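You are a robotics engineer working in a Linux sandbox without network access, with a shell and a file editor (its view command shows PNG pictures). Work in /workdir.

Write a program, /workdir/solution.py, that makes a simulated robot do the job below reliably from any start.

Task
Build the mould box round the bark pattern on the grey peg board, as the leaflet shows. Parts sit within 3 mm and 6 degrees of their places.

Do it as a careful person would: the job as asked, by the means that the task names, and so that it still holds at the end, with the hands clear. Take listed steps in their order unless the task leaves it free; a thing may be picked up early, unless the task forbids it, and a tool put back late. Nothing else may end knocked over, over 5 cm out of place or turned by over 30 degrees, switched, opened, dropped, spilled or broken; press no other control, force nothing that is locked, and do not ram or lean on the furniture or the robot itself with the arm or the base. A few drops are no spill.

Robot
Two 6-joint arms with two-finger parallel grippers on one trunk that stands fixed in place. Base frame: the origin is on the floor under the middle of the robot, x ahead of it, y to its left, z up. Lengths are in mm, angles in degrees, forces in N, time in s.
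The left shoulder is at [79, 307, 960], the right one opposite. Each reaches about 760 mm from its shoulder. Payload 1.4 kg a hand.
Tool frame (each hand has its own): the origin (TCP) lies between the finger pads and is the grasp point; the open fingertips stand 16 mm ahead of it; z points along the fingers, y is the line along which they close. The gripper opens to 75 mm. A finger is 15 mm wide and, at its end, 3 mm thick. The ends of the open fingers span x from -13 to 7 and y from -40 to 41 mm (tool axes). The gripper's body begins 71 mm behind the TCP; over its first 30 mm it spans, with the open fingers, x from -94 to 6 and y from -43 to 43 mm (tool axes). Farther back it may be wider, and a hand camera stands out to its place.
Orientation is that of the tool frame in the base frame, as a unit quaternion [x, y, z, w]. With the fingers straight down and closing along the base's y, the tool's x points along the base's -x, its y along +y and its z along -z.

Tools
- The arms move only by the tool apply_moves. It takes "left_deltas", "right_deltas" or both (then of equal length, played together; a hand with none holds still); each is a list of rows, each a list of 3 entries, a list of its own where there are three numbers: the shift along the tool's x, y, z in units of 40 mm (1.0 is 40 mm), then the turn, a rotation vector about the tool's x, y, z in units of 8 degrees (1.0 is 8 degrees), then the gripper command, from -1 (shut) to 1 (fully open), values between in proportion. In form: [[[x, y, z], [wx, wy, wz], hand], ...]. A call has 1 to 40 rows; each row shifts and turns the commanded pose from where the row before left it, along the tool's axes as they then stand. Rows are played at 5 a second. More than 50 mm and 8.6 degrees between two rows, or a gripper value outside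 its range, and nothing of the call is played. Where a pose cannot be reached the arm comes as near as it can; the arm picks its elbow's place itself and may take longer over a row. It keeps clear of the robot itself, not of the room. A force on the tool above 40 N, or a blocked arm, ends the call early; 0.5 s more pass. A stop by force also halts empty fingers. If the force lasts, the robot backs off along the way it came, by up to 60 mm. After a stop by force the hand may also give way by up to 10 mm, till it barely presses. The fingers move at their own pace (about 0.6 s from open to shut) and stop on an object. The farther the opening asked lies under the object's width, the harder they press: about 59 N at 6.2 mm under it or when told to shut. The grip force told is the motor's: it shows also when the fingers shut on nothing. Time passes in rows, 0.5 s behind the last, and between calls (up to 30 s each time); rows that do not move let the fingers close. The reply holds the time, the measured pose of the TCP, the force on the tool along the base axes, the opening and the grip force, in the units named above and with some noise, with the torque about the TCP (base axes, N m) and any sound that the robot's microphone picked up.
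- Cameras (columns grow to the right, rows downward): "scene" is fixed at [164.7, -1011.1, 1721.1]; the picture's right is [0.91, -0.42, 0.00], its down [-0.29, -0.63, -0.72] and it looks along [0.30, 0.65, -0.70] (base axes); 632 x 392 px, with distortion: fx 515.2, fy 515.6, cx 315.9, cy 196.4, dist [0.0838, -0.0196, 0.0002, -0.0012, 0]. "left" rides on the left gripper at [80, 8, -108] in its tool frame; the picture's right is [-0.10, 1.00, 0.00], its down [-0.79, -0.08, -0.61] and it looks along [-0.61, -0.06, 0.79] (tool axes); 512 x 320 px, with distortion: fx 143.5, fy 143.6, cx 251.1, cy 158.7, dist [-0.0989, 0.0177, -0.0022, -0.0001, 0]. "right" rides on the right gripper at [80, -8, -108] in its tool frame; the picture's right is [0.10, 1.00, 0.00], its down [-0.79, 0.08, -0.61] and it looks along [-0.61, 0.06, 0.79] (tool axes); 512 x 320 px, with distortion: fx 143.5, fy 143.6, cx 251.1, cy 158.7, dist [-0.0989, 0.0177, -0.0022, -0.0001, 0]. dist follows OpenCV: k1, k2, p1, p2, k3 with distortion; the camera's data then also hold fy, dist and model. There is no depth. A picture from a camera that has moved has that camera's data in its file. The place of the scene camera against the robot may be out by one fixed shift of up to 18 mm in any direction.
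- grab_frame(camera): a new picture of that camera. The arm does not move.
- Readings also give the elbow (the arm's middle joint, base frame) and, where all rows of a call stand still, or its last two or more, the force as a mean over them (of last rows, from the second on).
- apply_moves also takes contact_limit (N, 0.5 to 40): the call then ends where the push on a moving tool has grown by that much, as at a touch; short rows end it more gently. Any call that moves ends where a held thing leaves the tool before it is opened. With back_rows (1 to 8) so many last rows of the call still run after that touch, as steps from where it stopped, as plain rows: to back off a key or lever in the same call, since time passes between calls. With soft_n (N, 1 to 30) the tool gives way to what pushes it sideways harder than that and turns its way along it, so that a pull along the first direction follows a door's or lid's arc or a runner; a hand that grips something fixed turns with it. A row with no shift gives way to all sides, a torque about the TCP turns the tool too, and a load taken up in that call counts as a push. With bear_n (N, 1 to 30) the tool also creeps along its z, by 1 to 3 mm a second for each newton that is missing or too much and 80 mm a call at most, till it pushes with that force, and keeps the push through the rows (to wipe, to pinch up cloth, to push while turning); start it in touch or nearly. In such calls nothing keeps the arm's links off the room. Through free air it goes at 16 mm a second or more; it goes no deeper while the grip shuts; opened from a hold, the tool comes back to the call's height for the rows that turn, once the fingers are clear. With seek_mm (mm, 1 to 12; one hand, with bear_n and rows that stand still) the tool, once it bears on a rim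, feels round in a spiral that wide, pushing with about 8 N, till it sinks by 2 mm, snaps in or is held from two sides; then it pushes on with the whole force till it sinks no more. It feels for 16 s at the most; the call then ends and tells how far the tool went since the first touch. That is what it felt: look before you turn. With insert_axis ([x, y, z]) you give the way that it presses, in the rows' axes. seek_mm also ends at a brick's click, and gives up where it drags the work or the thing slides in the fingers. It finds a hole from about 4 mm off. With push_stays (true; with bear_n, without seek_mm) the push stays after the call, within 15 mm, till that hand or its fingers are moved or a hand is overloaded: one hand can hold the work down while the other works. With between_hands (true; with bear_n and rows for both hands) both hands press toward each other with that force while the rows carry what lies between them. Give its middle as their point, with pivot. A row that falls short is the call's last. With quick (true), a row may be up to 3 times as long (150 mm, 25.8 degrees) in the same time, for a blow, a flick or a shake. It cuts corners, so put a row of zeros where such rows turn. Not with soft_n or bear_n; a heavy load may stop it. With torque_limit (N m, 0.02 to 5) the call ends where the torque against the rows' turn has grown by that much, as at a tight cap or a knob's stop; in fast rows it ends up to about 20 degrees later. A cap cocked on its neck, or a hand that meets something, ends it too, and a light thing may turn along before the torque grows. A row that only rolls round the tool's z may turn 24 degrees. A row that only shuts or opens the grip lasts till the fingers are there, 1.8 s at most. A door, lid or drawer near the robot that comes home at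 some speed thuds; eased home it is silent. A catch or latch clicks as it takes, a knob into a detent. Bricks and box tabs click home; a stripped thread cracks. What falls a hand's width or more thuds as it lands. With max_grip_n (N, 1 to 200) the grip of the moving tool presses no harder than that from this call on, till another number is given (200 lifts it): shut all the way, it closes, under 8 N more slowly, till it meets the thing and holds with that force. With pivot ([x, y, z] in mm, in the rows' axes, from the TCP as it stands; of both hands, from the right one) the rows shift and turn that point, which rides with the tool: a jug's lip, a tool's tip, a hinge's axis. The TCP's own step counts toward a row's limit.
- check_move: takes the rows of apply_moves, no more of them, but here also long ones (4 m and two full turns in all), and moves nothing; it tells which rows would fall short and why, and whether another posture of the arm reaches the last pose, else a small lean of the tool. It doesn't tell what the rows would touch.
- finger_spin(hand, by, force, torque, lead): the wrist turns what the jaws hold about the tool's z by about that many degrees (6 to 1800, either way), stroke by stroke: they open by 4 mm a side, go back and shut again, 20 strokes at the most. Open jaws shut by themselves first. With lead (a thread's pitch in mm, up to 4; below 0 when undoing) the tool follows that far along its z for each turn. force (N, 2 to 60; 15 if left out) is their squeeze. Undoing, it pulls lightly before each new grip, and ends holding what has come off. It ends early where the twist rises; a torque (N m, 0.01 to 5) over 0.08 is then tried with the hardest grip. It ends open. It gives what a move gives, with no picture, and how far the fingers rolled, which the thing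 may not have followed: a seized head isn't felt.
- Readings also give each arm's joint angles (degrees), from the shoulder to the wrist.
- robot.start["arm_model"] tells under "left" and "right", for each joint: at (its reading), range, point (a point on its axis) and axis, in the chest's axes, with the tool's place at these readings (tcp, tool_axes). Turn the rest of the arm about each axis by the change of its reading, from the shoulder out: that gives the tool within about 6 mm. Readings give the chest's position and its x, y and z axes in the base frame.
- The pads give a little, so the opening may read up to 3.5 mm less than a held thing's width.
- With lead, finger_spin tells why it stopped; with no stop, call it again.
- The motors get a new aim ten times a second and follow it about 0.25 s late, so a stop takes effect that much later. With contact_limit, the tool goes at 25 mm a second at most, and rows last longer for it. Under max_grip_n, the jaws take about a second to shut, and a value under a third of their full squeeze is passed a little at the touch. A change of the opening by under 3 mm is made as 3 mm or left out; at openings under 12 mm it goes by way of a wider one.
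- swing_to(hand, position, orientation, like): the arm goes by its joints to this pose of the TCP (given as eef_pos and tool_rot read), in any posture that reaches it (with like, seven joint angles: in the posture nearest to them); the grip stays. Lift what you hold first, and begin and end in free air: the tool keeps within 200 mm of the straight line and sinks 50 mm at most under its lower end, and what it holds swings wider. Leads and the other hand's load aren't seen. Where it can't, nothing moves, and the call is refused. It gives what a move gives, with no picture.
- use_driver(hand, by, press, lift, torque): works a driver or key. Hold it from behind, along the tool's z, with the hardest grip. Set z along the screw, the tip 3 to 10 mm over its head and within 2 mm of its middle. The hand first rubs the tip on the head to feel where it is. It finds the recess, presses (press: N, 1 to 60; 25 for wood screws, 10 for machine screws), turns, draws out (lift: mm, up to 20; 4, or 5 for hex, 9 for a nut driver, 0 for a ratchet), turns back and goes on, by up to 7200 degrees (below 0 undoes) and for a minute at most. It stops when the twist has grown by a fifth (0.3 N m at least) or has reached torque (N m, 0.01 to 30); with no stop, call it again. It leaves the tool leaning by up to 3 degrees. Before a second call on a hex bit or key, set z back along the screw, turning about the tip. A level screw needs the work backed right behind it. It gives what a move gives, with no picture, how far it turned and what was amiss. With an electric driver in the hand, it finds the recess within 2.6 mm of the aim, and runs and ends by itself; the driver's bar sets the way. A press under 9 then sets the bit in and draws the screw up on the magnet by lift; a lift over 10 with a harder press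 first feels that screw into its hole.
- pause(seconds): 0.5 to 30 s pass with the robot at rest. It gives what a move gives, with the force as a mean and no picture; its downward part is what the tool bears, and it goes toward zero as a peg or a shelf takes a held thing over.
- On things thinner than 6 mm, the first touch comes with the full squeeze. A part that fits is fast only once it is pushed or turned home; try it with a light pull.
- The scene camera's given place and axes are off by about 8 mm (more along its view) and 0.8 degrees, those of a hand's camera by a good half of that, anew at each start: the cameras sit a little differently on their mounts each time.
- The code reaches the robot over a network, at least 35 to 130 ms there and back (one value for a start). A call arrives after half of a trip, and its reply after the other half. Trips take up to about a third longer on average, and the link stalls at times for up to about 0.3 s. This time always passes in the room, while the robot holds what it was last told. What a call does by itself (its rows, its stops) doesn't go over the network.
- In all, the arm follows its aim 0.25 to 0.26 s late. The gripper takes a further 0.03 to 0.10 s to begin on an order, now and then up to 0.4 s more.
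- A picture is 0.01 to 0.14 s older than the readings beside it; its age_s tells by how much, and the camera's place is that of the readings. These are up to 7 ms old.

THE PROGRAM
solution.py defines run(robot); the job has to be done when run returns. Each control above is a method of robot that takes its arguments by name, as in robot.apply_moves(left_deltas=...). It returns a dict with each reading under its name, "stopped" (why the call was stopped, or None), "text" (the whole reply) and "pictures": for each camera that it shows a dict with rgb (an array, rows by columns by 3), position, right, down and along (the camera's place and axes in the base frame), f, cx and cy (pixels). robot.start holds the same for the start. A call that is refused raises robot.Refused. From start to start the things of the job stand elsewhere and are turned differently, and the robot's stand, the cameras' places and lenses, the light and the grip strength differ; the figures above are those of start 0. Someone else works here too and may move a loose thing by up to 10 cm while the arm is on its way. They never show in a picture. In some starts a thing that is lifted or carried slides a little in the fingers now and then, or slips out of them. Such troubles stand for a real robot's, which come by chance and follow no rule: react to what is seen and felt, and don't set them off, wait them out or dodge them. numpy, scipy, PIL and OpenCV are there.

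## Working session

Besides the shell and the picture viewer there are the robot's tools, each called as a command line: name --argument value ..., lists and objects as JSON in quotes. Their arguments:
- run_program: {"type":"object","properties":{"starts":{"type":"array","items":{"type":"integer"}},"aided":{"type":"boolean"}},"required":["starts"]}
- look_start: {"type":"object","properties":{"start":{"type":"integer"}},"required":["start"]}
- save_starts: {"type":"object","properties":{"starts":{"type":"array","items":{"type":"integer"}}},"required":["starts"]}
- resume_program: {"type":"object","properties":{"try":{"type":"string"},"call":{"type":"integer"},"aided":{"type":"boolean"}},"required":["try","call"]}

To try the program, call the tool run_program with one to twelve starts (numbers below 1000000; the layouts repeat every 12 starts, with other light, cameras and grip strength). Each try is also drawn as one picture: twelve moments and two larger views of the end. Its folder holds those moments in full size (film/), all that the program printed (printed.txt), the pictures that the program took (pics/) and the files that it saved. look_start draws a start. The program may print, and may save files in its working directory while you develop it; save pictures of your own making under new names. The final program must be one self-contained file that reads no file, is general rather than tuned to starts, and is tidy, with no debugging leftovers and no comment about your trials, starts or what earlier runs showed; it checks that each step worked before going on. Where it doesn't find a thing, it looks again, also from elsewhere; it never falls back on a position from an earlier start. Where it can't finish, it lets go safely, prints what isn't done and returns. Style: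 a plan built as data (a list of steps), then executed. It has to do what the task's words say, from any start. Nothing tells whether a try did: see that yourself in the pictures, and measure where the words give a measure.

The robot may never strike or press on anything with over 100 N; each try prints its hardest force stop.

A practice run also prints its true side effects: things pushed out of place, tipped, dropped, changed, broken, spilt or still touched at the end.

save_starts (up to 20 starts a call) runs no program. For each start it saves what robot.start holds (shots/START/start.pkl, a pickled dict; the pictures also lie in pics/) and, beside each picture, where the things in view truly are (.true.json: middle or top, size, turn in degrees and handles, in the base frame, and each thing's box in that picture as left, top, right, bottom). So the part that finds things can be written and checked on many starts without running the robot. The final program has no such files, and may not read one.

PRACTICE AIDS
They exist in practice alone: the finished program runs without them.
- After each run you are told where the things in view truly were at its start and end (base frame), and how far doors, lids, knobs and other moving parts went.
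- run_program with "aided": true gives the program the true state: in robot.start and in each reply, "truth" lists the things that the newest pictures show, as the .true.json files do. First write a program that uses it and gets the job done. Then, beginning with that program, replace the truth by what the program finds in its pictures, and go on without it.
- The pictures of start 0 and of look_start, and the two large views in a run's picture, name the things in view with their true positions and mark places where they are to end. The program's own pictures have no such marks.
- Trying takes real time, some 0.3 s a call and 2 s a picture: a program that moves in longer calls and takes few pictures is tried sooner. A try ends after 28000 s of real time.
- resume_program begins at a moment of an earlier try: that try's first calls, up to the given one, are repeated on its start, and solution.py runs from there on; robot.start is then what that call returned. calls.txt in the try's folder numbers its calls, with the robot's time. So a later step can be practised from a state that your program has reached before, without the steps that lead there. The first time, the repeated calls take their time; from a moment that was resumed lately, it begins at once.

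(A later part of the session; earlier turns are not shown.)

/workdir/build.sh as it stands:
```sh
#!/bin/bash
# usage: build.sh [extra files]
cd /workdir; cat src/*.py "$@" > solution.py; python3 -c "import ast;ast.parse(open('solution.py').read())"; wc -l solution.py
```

```bash
cd /workdir && export OMP_NUM_THREADS=1 OPENBLAS_NUM_THREADS=1; awk '/PICK pattern6/{f=1} f' runs/038_start144/debug.txt | cut -c1-190 | head -36; python3 show.py 038_start144 29 30 31 33
```

```text
[122 181s] PICK pattern6 right [413.4  52.2 737.1] yaw -56 tilt 0 pitch 15>15 tcp [ 4.1  0.  21.5] cost 2.3 -> [ 485.5 -164.5  758.7] yaw -84 tilt 0 seat
[128 211s]   pic 28 r board0:0.67 *notchedW3:0.11 pattern6:0.73   
[131 214s]   pic 29 r board0:0.62 *notchedW3:0.28 pattern6:0.73   
[135 219s]   settled [ 0.   0.1 -1.7] rot [ 0.1 -0.1  0.1] 
[136 220s]   hold 51.3 [ 0.3  1.6 -0.8 -0.8  0.3 -0. ]
[139 223s]   pic 30 r board0:0.54 *longW2:0.35 *pattern6:0.22  inhand [ 0.3  0.  -0.8  0.   0.3  0. ] err [-1.   0.9 12.8] tilt 0/1
[139 223s] PRINT Setback: the pattern is not where it was.
[140 226s] ONWARD 1.273343099144288 [ 485.4 -164.6  758.1] yaw -84 tilt 0 True
[145 235s]   watch (array([313.5, -41.1, 850.4]), '291')
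[148 236s]   pic 31 r board0:0.75,0.66 *pattern6:0.20,0.18  inhand [ 0.3  0.  -0.8  0.   0.3  0. ] err [-0.4  1.  12.3] tilt 1/1
[148 236s] PRINT Setback: the pattern is not where it was.
[149 239s] ONWARD 1.2723654557961122 [ 485.5 -164.6  758.7] yaw -84 tilt 0 True
[156 251s]   watch (array([315.2, -41.5, 850.8]), '290')
[159 252s]   pic 33 r board0:0.77,0.76 *pattern6:0.19,0.28  inhand [ 0.3  0.  -0.8  0.   0.3  0. ] err [ 0.3  0.6 11.9] tilt 1/0
[159 252s] PRINT Setback: the pattern is not where it was.
[160 255s] ONWARD 10.46763768516034 [500.    0.  736.9] yaw -165 tilt 0 False
[166 271s]   watch (array([350.7, 100.3, 850.8]), '237')
[169 272s]   pic 35 r *notchedW3:0.02,0.27 *pattern6:0.19,0.33  inhand [ 0.3  0.  -0.8  0.   0.3  0. ] err [-0.5  1.1 13.4] tilt 1/1
[174 279s]   settled [ 0.7 -0.3  2.1] rot [-0.1 -0.2  0.3] 
[175 281s]   pressed [-1.6  1.1 -1.8] lag [ 0.1  0.3  0.5 -1.   0.2 -0.2] F [3.3, 2.1, 0.5] open 50.0
[176 282s]   pressed [-1.   0.4 -2.6] lag [-0.4  0.2  0.9 -1.2 -0.2 -0.1] F [5.9, 4.3, 0.7] open 50.0
[177 283s]   pressed [-0.1 -0.   0.5] lag [-0.4  0.7  0.9 -1.3 -0.2  0.1] F [6.3, 5.2, 4.4] open 50.0
[178 285s]   pressed [-0.2  0.  10.5] lag [-0.4  1.4  1.6 -2.8 -0.1  0.2] F [6.4, 5.3, 5.3] open 50.0
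[184 290s]   pic 37 r board0:0.73,0.79 *notchedW3:0.05,0.34 pattern6:0.65,0.73   
[184 290s] PICK pattern6 right [500.5  -0.2 738.5] yaw -165 tilt 1 pitch 20>20 tcp [ 5.5  0.  21. ] cost 2.4 -> [ 485.6 -164.5  759. ] yaw -84 tilt 0 seat
[192 305s]   pic 39 r board0:0.74 *notchedW3:0.08 pattern6:0.61   
[195 308s]   pic 40 r board0:0.72 *notchedW3:0.17 pattern6:0.58   
[198 312s]   settled [-0.2  0.7 -0.6] rot [ 0.  -0.  -0.1] 
[199 313s]   hold 51.3 [-1.6 -1.6 -0.2 -0.1 -0.2  0.2]
[202 316s]   pic 41 r board0:0.68 *longW2:0.32 pattern6:0.46  inhand [-1.8  0.1 -0.6 -0.3 -0.3 -0.1] err [-1.2  0.8 -1.7] tilt 1/1
[207 327s]   watch (array([314. , -42.4, 852. ]), '286')
[210 328s]   pic 42 r board0:0.77,0.78 *notchedW3:-,0.18 pattern6:0.60,0.37  inhand [-2.  -0.1 -1.9 -0.6  0.3  0.1] err [0.4 0.5 0.1] tilt 1/1
[214 334s]   pic 44 r board0:0.68,0.77 *notchedW3:-,0.18 pattern6:0.53,0.45  inhand [-1.9 -0.1 -2.1 -0.5  0.2  0.1] err [ 0.2 -0.3 -0.1] tilt 0/1
[221 342s]   settled [-0.4  0.1 -0.6] rot [-0.2  0.2  0. ] 
[222 344s]   pressed [ 0.4 -0.1 11.6] lag [-0.2  1.8  0.7 -1.8 -0.6  0. ] F [-1.1, -0.9, 4.6] open 51.3
[228 349s]   pic 46 r board0:0.71,0.77 *notchedW3:-,0.17 pattern6:0.60,0.59   
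```

View /workdir/v/a.png

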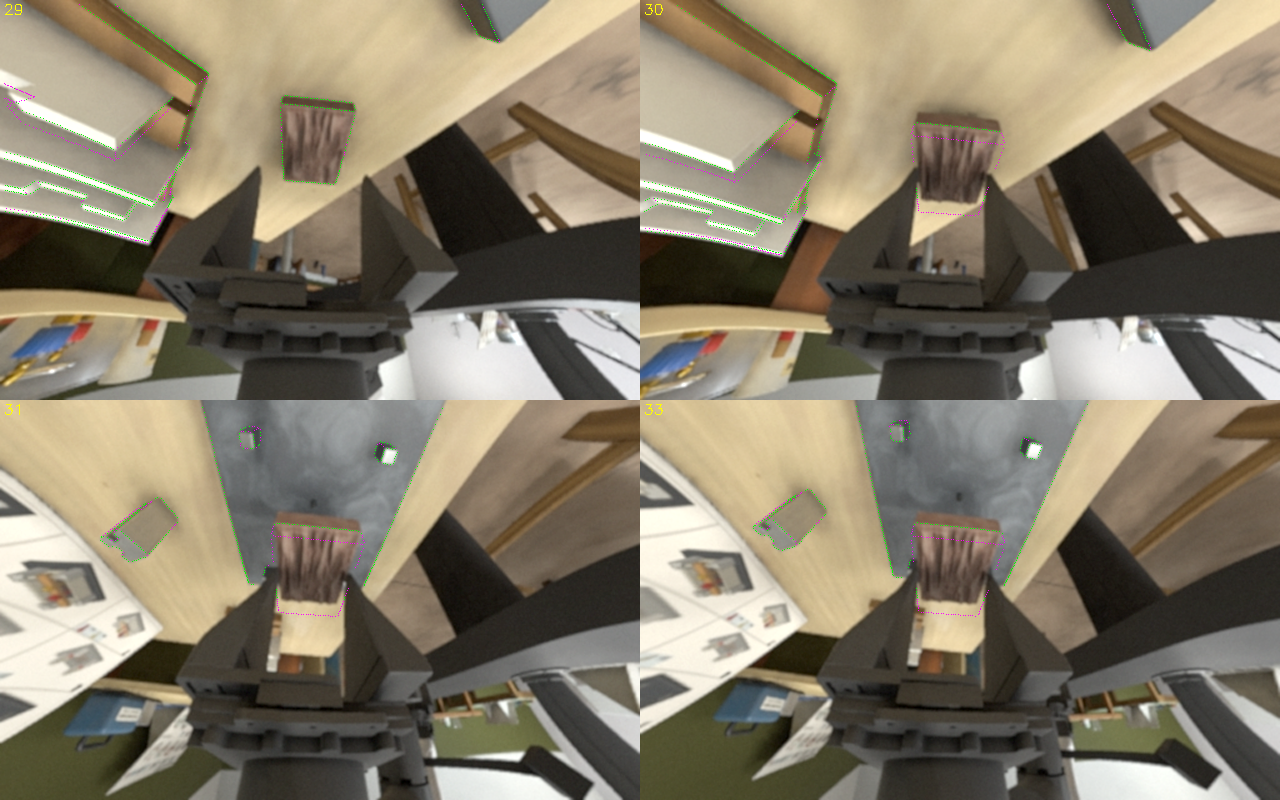

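```bash
cd /workdir && export OMP_NUM_THREADS=1 OPENBLAS_NUM_THREADS=1; grep -h "ADOPT.*W" runs/038_start144/debug.txt runs/032_start144/debug.txt | cut -c1-100; ./build.sh; python3 -m pyflakes solution.py 2>&1 | head; awk 'length>120' solution.py | wc -l; grep -n -i "open(\|pickle\|truth\|debug\|start [0-9]\|practice\|trial" solution.py | head; sed -n 1,32p solution.py; grep -n "def slide" -A28 src/g_planning.py
```

```text
[62 75s] ADOPT longW1 [559.  122.3 746.2] yaw -2 tilt 1
[62 75s] ADOPT longW2 [564.2 222.7 744.5] yaw -2 tilt 0
[62 75s] ADOPT notchedW3 [557.6  72.8 747.1] yaw -3 tilt 0
[62 75s] ADOPT notchedW4 [563.6 173.8 744.1] yaw -2 tilt 1
[62 74s] ADOPT longW1 [555.1 123.1 744.9] yaw -2 tilt 0
[62 74s] ADOPT longW2 [559.2 223.3 744.3] yaw -2 tilt 0
[62 74s] ADOPT notchedW3 [552.7  72.7 744.9] yaw -3 tilt 0
[62 74s] ADOPT notchedW4 [557.6 173.4 743.9] yaw -2 tilt 0
2489 solution.py
python3.13: No module named pyflakes
0
"""Builds the mould box of the leaflet on the peg board.

The hand cameras find the parts and fit edge models to them.  Every fit feeds one Kalman
filter that holds the poses of the parts and the errors of both arms, so the arms are
calibrated while they work.  Lengths are in mm and angles in degrees.
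"""
from collections import Counter
from copy import copy
from dataclasses import dataclass, replace
from functools import cache
from itertools import product

import cv2
import numpy as np
from scipy.optimize import linear_sum_assignment
from scipy.spatial.transform import Rotation

# ---------------------------------------------------------------------------- poses

DEG = np.pi / 180
UP = np.array([0.0, 0.0, 1.0])
EYE = np.eye(4)


class Failure(Exception):
    """An action did not have the result it should have."""


def rx(angle):
    c, s = np.cos(angle * DEG), np.sin(angle * DEG)
    return np.array([[1, 0, 0], [0, c, -s], [0, s, c]])

405:    def slide(self, thing):
406-        """Draws a flat part that no hand can take, with the fingertips, to where one can."""
407-        now, best = self.world.pose(thing), NO_MOVE
408-        rest, size = thing.shape.resting(side_up(now))
409-        if size[2] > 1.3 * size[:2].min() or (now @ inv(rest))[2, 3] > self.table + 6 or self.takes(thing):
410-            return NO_MOVE
411-        on_top, behind = (self.grasps(thing, now, 30, 0, part=holds)[:80] for holds in fingertip_holds(rest, size))
412-        on_top = [hold.dearer(SETBACK * (angle_between((now @ hold.grasp)[:3, 2], -UP) > 25)) for hold in on_top]
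413-
414-        def follows(hold, T):
415-            start, end = (apply(place @ hold.grasp, 16 * Z)[:2] for place in (now, T))
416-            return unit(end - start) @ unit(apply(now, thing.shape.middle)[:2] - start) > 0.85
417-
418-        for shift, turn, T in displaced(now, range(30, 260, 30), (0, -20, 20)):
419-            holds = on_top + [hold.dearer(2) for hold in behind if follows(hold, T)]
420-            effort = shift / 50 + abs(turn) / 20
421-            if effort + cheapest(holds).cost < best.cost and self.clearing(thing, T) == 0:
422-                effort += cheapest(self.grasps(thing, T, 30, ROOM_TO_TAKE + 10, most=10)).cost
423-                moves = [hold.dearer(effort + posture_cost(hold.arm, T @ hold.grasp, 30), target=T) for hold in holds]
424-                moves = [move.dearer(self.crowding(move, T, 0)) for move in moves if move.cost < best.cost]
425-                way = [between(now, T, done / shift) for done in range(15, shift, 15)]
426-                for move in sorted(moves, key=lambda move: move.cost):
427-                    if move.cost < best.cost and all(self.crowding(move, place, 0) < np.inf for place in way):
428-                        best = move
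429-        return best
430-
431-    def handle(self, board, berth):
432-        """The grasp of a peg by which the board follows most readily to its berth."""
433-        now = self.world.pose(board)
```

```bash
cd /workdir && export OMP_NUM_THREADS=1 OPENBLAS_NUM_THREADS=1; (timeout 280 python3 dr.py $(seq 1 24) > /tmp/dr_a.txt 2>&1 &); timeout 280 python3 dr.py $(seq 25 48) > /tmp/dr_b.txt 2>&1; sleep 5; cat /tmp/dr_a.txt /tmp/dr_b.txt | grep -v " ok [lr]" | cut -c1-150; cat /tmp/dr_a.txt /tmp/dr_b.txt | wc -l
```

```text
3 L3 sprue pin (685,-43) r675 ax43 FAIL takes 0  5s
5 L5 notched wall (670,166) r624 ax-51 ok =l35>35/19 =l35>35/21 =l30>30/14 l30>-60/37 r-30>60/11 29s
6 L6 long wall (665,172) r618 ax-64 FAIL takes 0  7s
10 L10 post (293,-262) r236 ax24 ok =r10>10/12 r10>10/32 l-35>55/18 r20>20/2 40s
26 L2 vent pin (567,-301) r507 ax3 ok =r15>15/8 r-1>-1/19 r-19>65/11 26s
29 L5 bridge (487,-404) r439 ax-29 FAIL takes 0  12s
35 L11 notched wall (663,85) r640 ax81 FAIL takes 0  7s
36 L0 bridge (413,-391) r365 ax-77 FAIL takes 0  12s
29
```

```bash
cd /workdir && cp solution.py final_v2.py && cp -r src src_bak13 && md5sum solution.py
```

```text
75564f7a52a1ba50d88d0f9d47386855  solution.py
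```

run_program --starts '[168,169,170,171,172,173,174,175,176,177,178,179]'

```text
start 168: the program ran to its end; ended at 1046 s after 732 calls; force stops 0; side effects: none; picture: runs/039_start168/film.png
truly, at the start (base frame, mm): peg board middle [482.0, -165.0, 762.0], turned 96.0 degrees; corner post middle [685.0, -340.0, 773.0], turned -38.0 degrees; corner post middle [657.0, -135.0, 773.0], turned -63.0 degrees; corner post middle [764.0, -420.0, 773.0], turned 170.0 degrees; corner post middle [414.0, -518.0, 773.0], turned -83.0 degrees; long mould wall middle [561.0, 221.0, 777.0], turned -2.0 degrees; notched mould wall middle [559.0, 171.0, 777.0], turned -2.0 degrees; long mould wall middle [558.0, 121.0, 777.0], turned -2.0 degrees; notched mould wall middle [556.0, 71.0, 777.0], turned -2.0 degrees; bark pattern middle [410.0, 51.0, 749.0], turned 124.0 degrees; wooden bridge middle [397.0, -391.0, 750.0], turned 78.0 degrees; sprue pin middle [698.0, -235.0, 774.0], turned 170.0 degrees; vent pin middle [501.0, -403.0, 779.0], turned -109.0 degrees; silicone beaker middle [465.0, 440.0, 918.0], turned -90.0 degrees; air filter middle [465.0, 365.0, 896.0], turned -90.0 degrees; blue pump valve middle [555.0, 380.0, 905.0], turned -90.0 degrees
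truly, at the end (base frame, mm): peg board middle [482.0, -165.0, 762.0], turned 96.0 degrees; corner post middle [440.0, -240.0, 795.0], turned 6.0 degrees; corner post middle [425.0, -100.0, 795.0], turned -83.0 degrees; corner post middle [524.0, -89.0, 795.0], turned -174.0 degrees; corner post middle [539.0, -229.0, 795.0], turned 96.0 degrees; long mould wall middle [433.0, -170.0, 793.0], turned -84.0 degrees; notched mould wall middle [474.0, -95.0, 793.0], turned 6.0 degrees; long mould wall middle [532.0, -160.0, 793.0], turned -84.0 degrees; notched mould wall middle [490.0, -234.0, 793.0], turned 6.0 degrees; bark pattern middle [482.0, -164.0, 771.0], turned 96.0 degrees; wooden bridge middle [482.0, -164.0, 820.0], turned -84.0 degrees; sprue pin middle [479.0, -142.0, 814.0], turned -139.0 degrees; vent pin middle [485.0, -187.0, 814.0], turned -88.0 degrees; air filter middle [465.0, 365.0, 896.0], turned -90.0 degrees; silicone beaker middle [465.0, 440.0, 918.0], turned -90.0 degrees; blue pump valve middle [555.0, 380.0, 905.0], turned -90.0 degrees
The mould box is built.

start 169: the program ran to its end; ended at 908 s after 610 calls; force stops 0; side effects: none; picture: runs/039_start169/film.png
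truly, at the start (base frame, mm): peg board middle [389.0, -177.0, 762.0], turned -16.0 degrees; corner post middle [487.0, -411.0, 773.0], turned 166.0 degrees; corner post middle [584.0, -526.0, 773.0], turned -52.0 degrees; corner post middle [626.0, -71.0, 773.0], turned 148.0 degrees; corner post middle [628.0, -299.0, 773.0], turned -12.0 degrees; long mould wall middle [545.0, 205.0, 777.0], turned 5.0 degrees; notched mould wall middle [550.0, 155.0, 777.0], turned 5.0 degrees; long mould wall middle [554.0, 105.0, 777.0], turned 5.0 degrees; notched mould wall middle [559.0, 55.0, 777.0], turned 5.0 degrees; bark pattern middle [362.0, 95.0, 749.0], turned 1.0 degrees; wooden bridge middle [308.0, -470.0, 750.0], turned -100.0 degrees; sprue pin middle [384.0, -519.0, 774.0], turned 142.0 degrees; vent pin middle [381.0, -416.0, 779.0], turned -85.0 degrees; silicone beaker middle [365.0, 440.0, 918.0], turned -90.0 degrees; air filter middle [365.0, 365.0, 896.0], turned -90.0 degrees; blue pump valve middle [455.0, 380.0, 905.0], turned -90.0 degrees
truly, at the end (base frame, mm): peg board middle [389.0, -176.0, 762.0], turned -16.0 degrees; corner post middle [336.0, -109.0, 795.0], turned -106.0 degrees; corner post middle [308.0, -205.0, 795.0], turned -16.0 degrees; corner post middle [471.0, -148.0, 795.0], turned 164.0 degrees; corner post middle [443.0, -244.0, 795.0], turned 74.0 degrees; long mould wall middle [405.0, -129.0, 793.0], turned -16.0 degrees; notched mould wall middle [322.0, -157.0, 793.0], turned -106.0 degrees; long mould wall middle [377.0, -224.0, 793.0], turned -16.0 degrees; notched mould wall middle [457.0, -196.0, 793.0], turned 74.0 degrees; bark pattern middle [390.0, -177.0, 771.0], turned -16.0 degrees; wooden bridge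 middle [390.0, -176.0, 820.0], turned -16.0 degrees; sprue pin middle [369.0, -170.0, 814.0], turned 161.0 degrees; vent pin middle [412.0, -183.0, 814.0], turned -62.0 degrees; air filter middle [365.0, 365.0, 896.0], turned -90.0 degrees; silicone beaker middle [365.0, 440.0, 918.0], turned -90.0 degrees; blue pump valve middle [455.0, 380.0, 905.0], turned -90.0 degrees
The mould box is built.

start 170: the program ran to its end; ended at 930 s after 663 calls; force stops 0; side effects: none; picture: runs/039_start170/film.png
truly, at the start (base frame, mm): peg board middle [523.0, 39.0, 762.0], turned 176.0 degrees; corner post middle [565.0, -116.0, 773.0], turned 34.0 degrees; corner post middle [438.0, -215.0, 773.0], turned 77.0 degrees; corner post middle [432.0, -270.0, 773.0], turned 6.0 degrees; corner post middle [686.0, -115.0, 773.0], turned -30.0 degrees; long mould wall middle [628.0, 363.0, 777.0], turned -24.0 degrees; notched mould wall middle [607.0, 317.0, 777.0], turned -24.0 degrees; long mould wall middle [586.0, 272.0, 777.0], turned -24.0 degrees; notched mould wall middle [566.0, 226.0, 777.0], turned -24.0 degrees; bark pattern middle [401.0, 202.0, 749.0], turned -30.0 degrees; wooden bridge middle [354.0, -262.0, 750.0], turned 67.0 degrees; sprue pin middle [693.0, -214.0, 774.0], turned 131.0 degrees; vent pin middle [550.0, -252.0, 779.0], turned -79.0 degrees; silicone beaker middle [416.0, 640.0, 918.0], turned -90.0 degrees; small slotted disc middle [436.0, -515.0, 752.0], turned -73.0 degrees; blue pump valve middle [506.0, 580.0, 905.0], turned -90.0 degrees
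truly, at the end (base frame, mm): peg board middle [488.0, 59.0, 762.0], turned -169.0 degrees; corner post middle [429.0, -3.0, 795.0], turned 11.0 degrees; corner post middle [548.0, 121.0, 795.0], turned -169.0 degrees; corner post middle [567.0, 23.0, 795.0], turned 101.0 degrees; corner post middle [410.0, 95.0, 795.0], turned -79.0 degrees; long mould wall middle [499.0, 10.0, 793.0], turned 11.0 degrees; notched mould wall middle [557.0, 72.0, 793.0], turned -79.0 degrees; long mould wall middle [478.0, 108.0, 793.0], turned 11.0 degrees; notched mould wall middle [420.0, 46.0, 793.0], turned -79.0 degrees; bark pattern middle [489.0, 60.0, 771.0], turned 11.0 degrees; wooden bridge middle [488.0, 59.0, 820.0], turned 11.0 degrees; sprue pin middle [467.0, 54.0, 814.0], turned 159.0 degrees; vent pin middle [512.0, 63.0, 814.0], turned -63.0 degrees; air filter middle [416.0, 565.0, 896.0], turned -90.0 degrees; silicone beaker middle [416.0, 640.0, 918.0], turned -90.0 degrees; small slotted disc middle [436.0, -515.0, 752.0], turned -73.0 degrees
The mould box is built.

start 171: the program ran to its end; ended at 895 s after 617 calls; force stops 0; side effects: none; picture: runs/039_start171/film.png
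truly, at the start (base frame, mm): peg board middle [496.0, -110.0, 762.0], turned -89.0 degrees; corner post middle [621.0, -148.0, 773.0], turned 70.0 degrees; corner post middle [581.0, -403.0, 773.0], turned -100.0 degrees; corner post middle [337.0, -133.0, 773.0], turned 45.0 degrees; corner post middle [641.0, -213.0, 773.0], turned -37.0 degrees; long mould wall middle [538.0, 222.0, 777.0], turned 1.0 degrees; notched mould wall middle [539.0, 172.0, 777.0], turned 1.0 degrees; long mould wall middle [539.0, 122.0, 777.0], turned 1.0 degrees; notched mould wall middle [540.0, 72.0, 777.0], turned 1.0 degrees; bark pattern middle [421.0, 227.0, 749.0], turned 175.0 degrees; wooden bridge middle [619.0, -276.0, 750.0], turned 171.0 degrees; sprue pin middle [675.0, -26.0, 774.0], turned 11.0 degrees; vent pin middle [431.0, -340.0, 779.0], turned -95.0 degrees; air filter middle [415.0, 415.0, 896.0], turned -90.0 degrees; silicone beaker middle [415.0, 490.0, 918.0], turned -90.0 degrees; blue pump valve middle [505.0, 430.0, 905.0], turned -90.0 degrees
truly, at the end (base frame, mm): peg board middle [496.0, -110.0, 762.0], turned -89.0 degrees; corner post middle [544.0, -39.0, 795.0], turned -179.0 degrees; corner post middle [445.0, -40.0, 795.0], turned -89.0 degrees; corner post middle [547.0, -179.0, 795.0], turned 91.0 degrees; corner post middle [447.0, -180.0, 795.0], turned 1.0 degrees; long mould wall middle [446.0, -110.0, 793.0], turned -89.0 degrees; notched mould wall middle [495.0, -40.0, 793.0], turned 1.0 degrees; long mould wall middle [546.0, -108.0, 793.0], turned 91.0 degrees; notched mould wall middle [497.0, -179.0, 793.0], turned 1.0 degrees; bark pattern middle [496.0, -110.0, 771.0], turned 91.0 degrees; wooden bridge middle [496.0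, -109.0, 820.0], turned -89.0 degrees; sprue pin middle [495.0, -87.0, 814.0], turned -30.0 degrees; vent pin middle [496.0, -133.0, 814.0], turned -66.0 degrees; air filter middle [415.0, 415.0, 896.0], turned -90.0 degrees; silicone beaker middle [415.0, 490.0, 918.0], turned -90.0 degrees; blue pump valve middle [505.0, 430.0, 905.0], turned -90.0 degrees
The mould box is built.

start 172: the program ran to its end; ended at 1020 s after 725 calls; force stops 0; side effects: none; picture: runs/039_start172/film.png
truly, at the start (base frame, mm): peg board middle [627.0, 35.0, 762.0], turned 5.0 degrees; corner post middle [640.0, -259.0, 773.0], turned 49.0 degrees; corner post middle [467.0, -7.0, 773.0], turned 67.0 degrees; corner post middle [521.0, -331.0, 773.0], turned 121.0 degrees; corner post middle [752.0, -262.0, 773.0], turned -56.0 degrees; long mould wall middle [586.0, 332.0, 777.0], turned -25.0 degrees; notched mould wall middle [565.0, 287.0, 777.0], turned -25.0 degrees; long mould wall middle [544.0, 241.0, 777.0], turned -25.0 degrees; notched mould wall middle [523.0, 196.0, 777.0], turned -25.0 degrees; bark pattern middle [388.0, 286.0, 749.0], turned 76.0 degrees; wooden bridge middle [667.0, -92.0, 750.0], turned 178.0 degrees; sprue pin middle [553.0, -174.0, 774.0], turned -82.0 degrees; vent pin middle [416.0, -152.0, 779.0], turned -85.0 degrees; air filter middle [466.0, 565.0, 896.0], turned -90.0 degrees; silicone beaker middle [466.0, 640.0, 918.0], turned -90.0 degrees; blue pump valve middle [556.0, 580.0, 905.0], turned -90.0 degrees
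truly, at the end (base frame, mm): peg board middle [583.0, 42.0, 762.0], turned 24.0 degrees; corner post middle [540.0, -31.0, 795.0], turned 24.0 degrees; corner post middle [627.0, 116.0, 795.0], turned -156.0 degrees; corner post middle [668.0, 25.0, 795.0], turned 114.0 degrees; corner post middle [499.0, 60.0, 795.0], turned -66.0 degrees; long mould wall middle [563.0, 88.0, 793.0], turned 24.0 degrees; notched mould wall middle [647.0, 71.0, 793.0], turned -66.0 degrees; long mould wall middle [604.0, -3.0, 793.0], turned -156.0 degrees; notched mould wall middle [519.0, 14.0, 793.0], turned -66.0 degrees; bark pattern middle [584.0, 42.0, 771.0], turned 24.0 degrees; wooden bridge middle [584.0, 43.0, 820.0], turned -156.0 degrees; sprue pin middle [605.0, 52.0, 814.0], turned -63.0 degrees; vent pin middle [562.0, 32.0, 814.0], turned -52.0 degrees; air filter middle [466.0, 565.0, 896.0], turned -90.0 degrees; silicone beaker middle [466.0, 640.0, 918.0], turned -90.0 degrees; small slotted disc middle [486.0, -515.0, 752.0], turned -73.0 degrees
The mould box is built.

start 173: the program ran to its end; ended at 938 s after 658 calls; force stops 0; side effects: none; picture: runs/039_start173/film.png
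truly, at the start (base frame, mm): peg board middle [507.0, -82.0, 762.0], turned -84.0 degrees; corner post middle [365.0, -182.0, 773.0], turned 72.0 degrees; corner post middle [585.0, -497.0, 773.0], turned -87.0 degrees; corner post middle [694.0, -126.0, 773.0], turned 43.0 degrees; corner post middle [641.0, -315.0, 773.0], turned -87.0 degrees; long mould wall middle [544.0, 224.0, 777.0], turned -6.0 degrees; notched mould wall middle [539.0, 175.0, 777.0], turned -6.0 degrees; long mould wall middle [534.0, 125.0, 777.0], turned -6.0 degrees; notched mould wall middle [528.0, 75.0, 777.0], turned -6.0 degrees; bark pattern middle [389.0, 258.0, 749.0], turned 174.0 degrees; wooden bridge middle [497.0, -417.0, 750.0], turned -176.0 degrees; sprue pin middle [700.0, -269.0, 774.0], turned 179.0 degrees; vent pin middle [393.0, -331.0, 779.0], turned -118.0 degrees; silicone beaker middle [415.0, 490.0, 918.0], turned -90.0 degrees; air filter middle [415.0, 415.0, 896.0], turned -90.0 degrees; blue pump valve middle [505.0, 430.0, 905.0], turned -90.0 degrees
truly, at the end (base frame, mm): peg board middle [507.0, -82.0, 762.0], turned -84.0 degrees; corner post middle [549.0, -7.0, 795.0], turned -173.0 degrees; corner post middle [465.0, -157.0, 795.0], turned 7.0 degrees; corner post middle [564.0, -146.0, 795.0], turned 96.0 degrees; corner post middle [449.0, -17.0, 795.0], turned -84.0 degrees; long mould wall middle [457.0, -87.0, 793.0], turned -84.0 degrees; notched mould wall middle [498.0, -12.0, 793.0], turned 6.0 degrees; long mould wall middle [557.0, -77.0, 793.0], turned -84.0 degrees; notched mould wall middle [514.0, -151.0, 793.0], turned 6.0 degrees; bark pattern middle [507.0, -82.0, 771.0], turned 97.0 degrees; wooden bridge middle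 [506.0, -81.0, 820.0], turned -84.0 degrees; sprue pin middle [504.0, -59.0, 814.0], turned -122.0 degrees; vent pin middle [509.0, -104.0, 814.0], turned -109.0 degrees; air filter middle [415.0, 415.0, 896.0], turned -90.0 degrees; silicone beaker middle [415.0, 490.0, 918.0], turned -90.0 degrees; blue pump valve middle [505.0, 430.0, 905.0], turned -90.0 degrees
Setback: the long wall has slid in the fingers.
The mould box is built.

start 174: the program ran to its end; ended at 1162 s after 772 calls; force stops 0; side effects: none; picture: runs/039_start174/film.png
truly, at the start (base frame, mm): peg board middle [576.0, -49.0, 762.0], turned -77.0 degrees; corner post middle [406.0, -212.0, 773.0], turned -150.0 degrees; corner post middle [670.0, -329.0, 773.0], turned -98.0 degrees; corner post middle [410.0, -130.0, 773.0], turned 157.0 degrees; corner post middle [686.0, -413.0, 773.0], turned -132.0 degrees; long mould wall middle [562.0, 268.0, 777.0], turned -9.0 degrees; notched mould wall middle [555.0, 218.0, 777.0], turned -9.0 degrees; long mould wall middle [547.0, 169.0, 777.0], turned -9.0 degrees; notched mould wall middle [540.0, 119.0, 777.0], turned -9.0 degrees; bark pattern middle [538.0, 347.0, 749.0], turned -8.0 degrees; wooden bridge middle [561.0, -431.0, 750.0], turned -8.0 degrees; sprue pin middle [587.0, -240.0, 774.0], turned 104.0 degrees; vent pin middle [490.0, -286.0, 779.0], turned -125.0 degrees; wall rack middle [551.0, 194.0, 750.0], turned -99.0 degrees; air filter middle [465.0, 465.0, 896.0], turned -90.0 degrees; small slotted disc middle [486.0, -615.0, 752.0], turned -73.0 degrees
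truly, at the end (base frame, mm): peg board middle [536.0, -40.0, 762.0], turned -55.0 degrees; corner post middle [535.0, -126.0, 795.0], turned 35.0 degrees; corner post middle [455.0, -11.0, 795.0], turned -55.0 degrees; corner post middle [617.0, -69.0, 795.0], turned 125.0 degrees; corner post middle [537.0, 46.0, 795.0], turned -144.0 degrees; long mould wall middle [495.0, -68.0, 793.0], turned -55.0 degrees; notched mould wall middle [496.0, 17.0, 793.0], turned 35.0 degrees; long mould wall middle [578.0, -12.0, 793.0], turned -55.0 degrees; notched mould wall middle [576.0, -97.0, 793.0], turned 35.0 degrees; bark pattern middle [536.0, -40.0, 771.0], turned -55.0 degrees; wooden bridge middle [536.0, -40.0, 820.0], turned 125.0 degrees; sprue pin middle [549.0, -59.0, 814.0], turned 89.0 degrees; vent pin middle [523.0, -21.0, 814.0], turned -112.0 degrees; air filter middle [465.0, 465.0, 896.0], turned -90.0 degrees; silicone beaker middle [466.0, 540.0, 918.0], turned -90.0 degrees; blue pump valve middle [555.0, 480.0, 905.0], turned -90.0 degrees
The mould box is built.

start 175: the program ran to its end; ended at 1227 s after 778 calls; force stops 0; side effects: none; picture: runs/039_start175/film.png
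truly, at the start (base frame, mm): peg board middle [503.0, 24.0, 762.0], turned -92.0 degrees; corner post middle [527.0, -129.0, 773.0], turned 44.0 degrees; corner post middle [598.0, -372.0, 773.0], turned -171.0 degrees; corner post middle [636.0, -78.0, 773.0], turned -147.0 degrees; corner post middle [426.0, -120.0, 773.0], turned -38.0 degrees; long mould wall middle [581.0, 338.0, 777.0], turned -9.0 degrees; notched mould wall middle [573.0, 288.0, 777.0], turned -9.0 degrees; long mould wall middle [565.0, 239.0, 777.0], turned -9.0 degrees; notched mould wall middle [556.0, 190.0, 777.0], turned -9.0 degrees; bark pattern middle [428.0, 249.0, 749.0], turned 176.0 degrees; wooden bridge middle [532.0, -248.0, 750.0], turned 73.0 degrees; sprue pin middle [644.0, -131.0, 774.0], turned 131.0 degrees; vent pin middle [415.0, -281.0, 779.0], turned -96.0 degrees; small slotted disc middle [436.0, -565.0, 752.0], turned -73.0 degrees; pin block middle [418.0, -251.0, 758.0], turned -96.0 degrees; wall rack middle [569.0, 264.0, 750.0], turned -99.0 degrees
truly, at the end (base frame, mm): peg board middle [503.0, 24.0, 762.0], turned -92.0 degrees; corner post middle [551.0, -48.0, 795.0], turned 88.0 degrees; corner post middle [555.0, 92.0, 795.0], turned 179.0 degrees; corner post middle [455.0, 95.0, 795.0], turned -92.0 degrees; corner post middle [451.0, -45.0, 795.0], turned -1.0 degrees; long mould wall middle [553.0, 22.0, 793.0], turned -92.0 degrees; notched mould wall middle [500.0, -46.0, 793.0], turned -2.0 degrees; long mould wall middle [453.0, 25.0, 793.0], turned -92.0 degrees; notched mould wall middle [504.0, 93.0, 793.0], turned -2.0 degrees; bark pattern middle [503.0, 23.0, 771.0], turned 88.0 degrees; wooden bridge middle [502.0, 22.0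, 820.0], turned 88.0 degrees; sprue pin middle [501.0, 0.0, 814.0], turned -72.0 degrees; vent pin middle [502.0, 46.0, 814.0], turned -74.0 degrees; air filter middle [416.0, 515.0, 896.0], turned -90.0 degrees; silicone beaker middle [416.0, 590.0, 918.0], turned -90.0 degrees; blue pump valve middle [506.0, 530.0, 905.0], turned -90.0 degrees
Setback: the sprue pin is not where it was.
The mould box is built.

start 176: the program ran to its end; ended at 1088 s after 743 calls; force stops 0; side effects: none; picture: runs/039_start176/film.png
truly, at the start (base frame, mm): peg board middle [359.0, -168.0, 762.0], turned -80.0 degrees; corner post middle [553.0, -285.0, 773.0], turned 13.0 degrees; corner post middle [534.0, -459.0, 773.0], turned 117.0 degrees; corner post middle [546.0, -27.0, 773.0], turned 52.0 degrees; corner post middle [538.0, -351.0, 773.0], turned -141.0 degrees; long mould wall middle [536.0, 214.0, 777.0], turned -5.0 degrees; notched mould wall middle [531.0, 164.0, 777.0], turned -5.0 degrees; long mould wall middle [526.0, 114.0, 777.0], turned -5.0 degrees; notched mould wall middle [522.0, 64.0, 777.0], turned -5.0 degrees; bark pattern middle [525.0, -210.0, 749.0], turned -19.0 degrees; wooden bridge middle [305.0, -404.0, 750.0], turned 72.0 degrees; sprue pin middle [501.0, -515.0, 774.0], turned 86.0 degrees; vent pin middle [408.0, -454.0, 779.0], turned -81.0 degrees; silicone beaker middle [365.0, 440.0, 918.0], turned -90.0 degrees; air filter middle [365.0, 365.0, 896.0], turned -90.0 degrees; blue pump valve middle [455.0, 380.0, 905.0], turned -90.0 degrees
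truly, at the end (base frame, mm): peg board middle [359.0, -168.0, 762.0], turned -80.0 degrees; corner post middle [396.0, -90.0, 795.0], turned -170.0 degrees; corner post middle [298.0, -107.0, 795.0], turned -80.0 degrees; corner post middle [421.0, -229.0, 795.0], turned 100.0 degrees; corner post middle [322.0, -246.0, 795.0], turned 10.0 degrees; long mould wall middle [310.0, -176.0, 793.0], turned -80.0 degrees; notched mould wall middle [348.0, -99.0, 793.0], turned 10.0 degrees; long mould wall middle [408.0, -159.0, 793.0], turned -80.0 degrees; notched mould wall middle [372.0, -237.0, 793.0], turned 10.0 degrees; bark pattern middle [359.0, -168.0, 771.0], turned 100.0 degrees; wooden bridge middle [360.0, -168.0, 820.0], turned -80.0 degrees; sprue pin middle [356.0, -147.0, 814.0], turned 163.0 degrees; vent pin middle [363.0, -192.0, 814.0], turned -11.0 degrees; air filter middle [365.0, 365.0, 896.0], turned -90.0 degrees; silicone beaker middle [365.0, 440.0, 918.0], turned -90.0 degrees; blue pump valve middle [455.0, 380.0, 905.0], turned -90.0 degrees
The mould box is built.

start 177: the program ran to its end; ended at 1071 s after 730 calls; force stops 0; side effects: none; picture: runs/039_start177/film.png
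truly, at the start (base frame, mm): peg board middle [495.0, -148.0, 762.0], turned -27.0 degrees; corner post middle [364.0, -498.0, 773.0], turned 139.0 degrees; corner post middle [416.0, -557.0, 773.0], turned 21.0 degrees; corner post middle [300.0, -214.0, 773.0], turned -6.0 degrees; corner post middle [595.0, -338.0, 773.0], turned 169.0 degrees; long mould wall middle [589.0, 170.0, 777.0], turned -38.0 degrees; notched mould wall middle [558.0, 131.0, 777.0], turned -38.0 degrees; long mould wall middle [527.0, 92.0, 777.0], turned -38.0 degrees; notched mould wall middle [496.0, 53.0, 777.0], turned -38.0 degrees; bark pattern middle [338.0, 68.0, 749.0], turned -97.0 degrees; wooden bridge middle [287.0, -349.0, 750.0], turned 90.0 degrees; sprue pin middle [322.0, -153.0, 774.0], turned -129.0 degrees; vent pin middle [424.0, -402.0, 779.0], turned -87.0 degrees; silicone beaker middle [365.0, 440.0, 918.0], turned -90.0 degrees; air filter middle [365.0, 365.0, 896.0], turned -90.0 degrees; blue pump valve middle [455.0, 380.0, 905.0], turned -90.0 degrees
truly, at the end (base frame, mm): peg board middle [495.0, -148.0, 762.0], turned -27.0 degrees; corner post middle [455.0, -72.0, 795.0], turned -117.0 degrees; corner post middle [535.0, -225.0, 795.0], turned 63.0 degrees; corner post middle [410.0, -161.0, 795.0], turned -27.0 degrees; corner post middle [580.0, -135.0, 795.0], turned 153.0 degrees; long mould wall middle [473.0, -193.0, 793.0], turned -27.0 degrees; notched mould wall middle [433.0, -116.0, 793.0], turned -117.0 degrees; long mould wall middle [518.0, -104.0, 793.0], turned -27.0 degrees; notched mould wall middle [558.0, -179.0, 793.0], turned -117.0 degrees; bark pattern middle [495.0, -148.0, 771.0], turned 153.0 degrees; wooden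 bridge middle [495.0, -147.0, 820.0], turned 153.0 degrees; sprue pin middle [515.0, -157.0, 814.0], turned 158.0 degrees; vent pin middle [473.0, -136.0, 814.0], turned -69.0 degrees; air filter middle [365.0, 365.0, 896.0], turned -90.0 degrees; silicone beaker middle [365.0, 440.0, 918.0], turned -90.0 degrees; blue pump valve middle [455.0, 380.0, 905.0], turned -90.0 degrees
Setback: the notched wall has slid in the fingers.
The mould box is built.

start 178: the program ran to its end; ended at 900 s after 588 calls; force stops 0; side effects: none; picture: runs/039_start178/film.png
truly, at the start (base frame, mm): peg board middle [406.0, -167.0, 762.0], turned -82.0 degrees; corner post middle [262.0, -196.0, 773.0], turned 47.0 degrees; corner post middle [405.0, -492.0, 773.0], turned 55.0 degrees; corner post middle [554.0, -187.0, 773.0], turned 57.0 degrees; corner post middle [549.0, -313.0, 773.0], turned 144.0 degrees; long mould wall middle [520.0, 146.0, 777.0], turned -4.0 degrees; notched mould wall middle [517.0, 96.0, 777.0], turned -4.0 degrees; long mould wall middle [514.0, 47.0, 777.0], turned -4.0 degrees; notched mould wall middle [511.0, -3.0, 777.0], turned -4.0 degrees; bark pattern middle [381.0, 18.0, 749.0], turned 39.0 degrees; wooden bridge middle [338.0, -438.0, 750.0], turned 85.0 degrees; sprue pin middle [537.0, -135.0, 774.0], turned 118.0 degrees; vent pin middle [501.0, -451.0, 779.0], turned -70.0 degrees; silicone beaker middle [365.0, 440.0, 918.0], turned -90.0 degrees; air filter middle [365.0, 365.0, 896.0], turned -90.0 degrees; blue pump valve middle [455.0, 380.0, 905.0], turned -90.0 degrees
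truly, at the end (base frame, mm): peg board middle [406.0, -167.0, 762.0], turned -82.0 degrees; corner post middle [367.0, -244.0, 795.0], turned 8.0 degrees; corner post middle [446.0, -91.0, 795.0], turned -173.0 degrees; corner post middle [466.0, -230.0, 795.0], turned 98.0 degrees; corner post middle [347.0, -105.0, 795.0], turned -81.0 degrees; long mould wall middle [357.0, -175.0, 793.0], turned -82.0 degrees; notched mould wall middle [396.0, -98.0, 793.0], turned 8.0 degrees; long mould wall middle [456.0, -161.0, 793.0], turned 99.0 degrees; notched mould wall middle [416.0, -237.0, 793.0], turned 8.0 degrees; bark pattern middle [406.0, -168.0, 771.0], turned 98.0 degrees; wooden bridge middle [406.0, -168.0, 820.0], turned -82.0 degrees; sprue pin middle [402.0, -146.0, 814.0], turned 179.0 degrees; vent pin middle [409.0, -191.0, 814.0], turned -34.0 degrees; air filter middle [365.0, 365.0, 896.0], turned -90.0 degrees; silicone beaker middle [365.0, 440.0, 918.0], turned -90.0 degrees; blue pump valve middle [455.0, 380.0, 905.0], turned -90.0 degrees
Setback: the pattern does not lie as it seemed to.
The mould box is built.

start 179: the program ran to its end; ended at 1116 s after 807 calls; force stops 0; side effects: none; picture: runs/039_start179/film.png
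truly, at the start (base frame, mm): peg board middle [468.0, -152.0, 762.0], turned -65.0 degrees; corner post middle [553.0, -344.0, 773.0], turned -100.0 degrees; corner post middle [612.0, -387.0, 773.0], turned -119.0 degrees; corner post middle [694.0, -491.0, 773.0], turned 154.0 degrees; corner post middle [644.0, -244.0, 773.0], turned -11.0 degrees; long mould wall middle [512.0, 176.0, 777.0], turned -1.0 degrees; notched mould wall middle [510.0, 126.0, 777.0], turned -1.0 degrees; long mould wall middle [509.0, 76.0, 777.0], turned -1.0 degrees; notched mould wall middle [508.0, 26.0, 777.0], turned -1.0 degrees; bark pattern middle [371.0, 185.0, 749.0], turned 170.0 degrees; wooden bridge middle [274.0, -85.0, 750.0], turned 76.0 degrees; sprue pin middle [322.0, -352.0, 774.0], turned 163.0 degrees; vent pin middle [483.0, -411.0, 779.0], turned -93.0 degrees; pin block middle [484.0, -381.0, 758.0], turned -93.0 degrees; wall rack middle [510.0, 101.0, 750.0], turned -91.0 degrees; air filter middle [365.0, 365.0, 896.0], turned -90.0 degrees
truly, at the end (base frame, mm): peg board middle [468.0, -152.0, 762.0], turned -65.0 degrees; corner post middle [543.0, -194.0, 795.0], turned 114.0 degrees; corner post middle [393.0, -109.0, 795.0], turned -65.0 degrees; corner post middle [484.0, -67.0, 795.0], turned -155.0 degrees; corner post middle [453.0, -236.0, 795.0], turned 27.0 degrees; long mould wall middle [514.0, -130.0, 793.0], turned -65.0 degrees; notched mould wall middle [440.0, -88.0, 793.0], turned 25.0 degrees; long mould wall middle [423.0, -172.0, 793.0], turned -65.0 degrees; notched mould wall middle [498.0, -214.0, 793.0], turned 25.0 degrees; bark pattern middle [469.0, -152.0, 771.0], turned 115.0 degrees; wooden bridge middle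 [469.0, -150.0, 820.0], turned -65.0 degrees; sprue pin middle [460.0, -129.0, 814.0], turned -89.0 degrees; vent pin middle [479.0, -171.0, 814.0], turned -95.0 degrees; air filter middle [365.0, 365.0, 896.0], turned -90.0 degrees; silicone beaker middle [365.0, 440.0, 918.0], turned -90.0 degrees; blue pump valve middle [455.0, 380.0, 905.0], turned -90.0 degrees
The mould box is built.
```

```bash
cd /workdir && md5sum solution.py && wc -l solution.py && export OMP_NUM_THREADS=1 OPENBLAS_NUM_THREADS=1; python3 acc.py 039; ls runs | tail -30
```

```text
75564f7a52a1ba50d88d0f9d47386855  solution.py
2489 solution.py
034_start163
034_start164
034_start165
034_start166
034_start167
035_start156
036_start156
037_start156
038_start114
038_start144
038_start150
038_start155
038_start156
038_start157
038_start158
038_start162
038_start88
038_start96
039_start168
039_start169
039_start170
039_start171
039_start172
039_start173
039_start174
039_start175
039_start176
039_start177
039_start178
039_start179/workdir/acc.py:24: RuntimeWarning: Mean of empty slice.
  rows=np.array(rows);np.set_printoptions(precision=2,suppress=True);print(len(rows),'norms | bridge world | bridge local | sprue rel | vent rel\n',rows.mean(0),'\n',rows.std(0),'\n',abs(rows).max(0))
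numpy/_core/_methods.py:144: RuntimeWarning: invalid value encountered in scalar divide
  ret = ret.dtype.type(ret / rcount)
numpy/_core/_methods.py:222: RuntimeWarning: Degrees of freedom <= 0 for slice
  ret = _var(a, axis=axis, dtype=dtype, out=out, ddof=ddof,
numpy/_core/_methods.py:180: RuntimeWarning: invalid value encountered in divide
  arrmean = um.true_divide(arrmean, div, out=arrmean,
numpy/_core/_methods.py:214: RuntimeWarning: invalid value encountered in scalar divide
  ret = ret.dtype.type(ret / rcount)
Traceback (most recent call last):
  File "/workdir/acc.py", line 24, in <module>
    rows=np.array(rows);np.set_printoptions(precision=2,suppress=True);print(len(rows),'norms | bridge world | bridge local | sprue rel | vent rel\n',rows.mean(0),'\n',rows.std(0),'\n',abs(rows).max(0))
                                                                                                                                                                                         ~~~~~~~~~~~~~^^^
ValueError: zero-size array to reduction operation maximum which has no identity
```

```bash
cd /workdir && cat acc.py; grep -n -i -E "open\(|np\.load|pickle|imwrite|truth|debug|TODO|start [0-9]|trial" solution.py | head -20; sed -n 1,60p solution.py
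```

```text
import glob,pickle,sys,numpy as np
sys.path.insert(0,'/workdir')
from solution import *
rows=[]
for d in sorted(sum([glob.glob('runs/%s_*'%r) for r in sys.argv[1:]],[])):
    try: P=pickle.load(open(d+'/pics.pkl','rb'))
    except: continue
    if 'is built' not in open(d+'/printed.txt').read(): continue
    T={}
    for e in P[-3:]:
        g={}
        for t in e['truth'] or []: g.setdefault(t['name'],[]).append(t)
        for k,v in g.items():
            if len(v)>=len(T.get(k,[])): T[k]=v
    if not T: continue
    b=T['peg board'][0];posts=np.array([t['centre'][:2] for t in T['corner post']])
    if len(posts)<4: continue
    c=(posts.sum(0)+b['centre'][:2])/5;br=T['wooden bridge'][0];R=rz(b['yaw'])[:2,:2]
    loc=lambda t:(np.array(t['centre'][:2])-c)@R
    s=np.sign(loc(T['sprue pin'][0])[0]*SPRUE_HOLE)
    e=[loc(br),loc(T['sprue pin'][0])-[s*SPRUE_HOLE,0],loc(T['vent pin'][0])-[s*VENT_HOLE,0]]
    rows.append([norm(x) for x in e]+list(R@e[0])+list(e[0])+list((e[1]-e[0])*s)+list((e[2]-e[0])*s))
    if max(rows[-1][:3])>2.2: print(d,np.round(e,1).tolist())
rows=np.array(rows);np.set_printoptions(precision=2,suppress=True);print(len(rows),'norms | bridge world | bridge local | sprue rel | vent rel\n',rows.mean(0),'\n',rows.std(0),'\n',abs(rows).max(0))
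"""Builds the mould box of the leaflet on the peg board.

The hand cameras find the parts and fit edge models to them.  Every fit feeds one Kalman
filter that holds the poses of the parts and the errors of both arms, so the arms are
calibrated while they work.  Lengths are in mm and angles in degrees.
"""
from collections import Counter
from copy import copy
from dataclasses import dataclass, replace
from functools import cache
from itertools import product

import cv2
import numpy as np
from scipy.optimize import linear_sum_assignment
from scipy.spatial.transform import Rotation

# ---------------------------------------------------------------------------- poses

DEG = np.pi / 180
UP = np.array([0.0, 0.0, 1.0])
EYE = np.eye(4)


class Failure(Exception):
    """An action did not have the result it should have."""


def rx(angle):
    c, s = np.cos(angle * DEG), np.sin(angle * DEG)
    return np.array([[1, 0, 0], [0, c, -s], [0, s, c]])


def ry(angle):
    c, s = np.cos(angle * DEG), np.sin(angle * DEG)
    return np.array([[c, 0, s], [0, 1, 0], [-s, 0, c]])


def rz(angle):
    c, s = np.cos(angle * DEG), np.sin(angle * DEG)
    return np.array([[c, -s, 0], [s, c, 0], [0, 0, 1]])


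def pose(place=(0, 0, 0), turn=None):
    T = np.eye(4)
    T[:3, 3] = place
    if turn is not None:
        T[:3, :3] = turn
    return T


def inv(T):
    return pose(-T[:3, :3].T @ T[:3, 3], T[:3, :3].T)


def apply(T, points):
    return np.asarray(points, float) @ T[:3, :3].T + T[:3, 3]


def shifted(T, shift):
```

```bash
cd /workdir && ls runs/039_start175 runs/039_start175/film; cat runs/039_start175/printed.txt; ls runs/039_start175/pics | head -5; ls runs/039_start175/pics | tail -5; tail -3 runs/039_start175/calls.txt; grep -n -E "^(SPRUE_HOLE|VENT_HOLE)|SPRUE_HOLE.*=" solution.py
```

```text
runs/039_start175:
calls.txt
film
film.png
pics
printed.txt
solution.py

runs/039_start175/film:
00_0s.png
01_35s.png
02_58s.png
03_130s.png
04_186s.png
05_302s.png
06_386s.png
07_535s.png
08_744s.png
09_968s.png
10_1076s.png
11_1227s.png
Setback: the sprue pin is not where it was.
The mould box is built.
000_left.json
000_left.png
000_right.json
000_right.png
000_scene.json
821_left.png
825_left.json
825_left.png
829_left.json
829_left.png
776 1221.9 s grab_frame
777 1226.0 s apply_moves
778 1226.8 s swing_to
294:SPRUE_HOLE, VENT_HOLE = -22.0, 24.0
```

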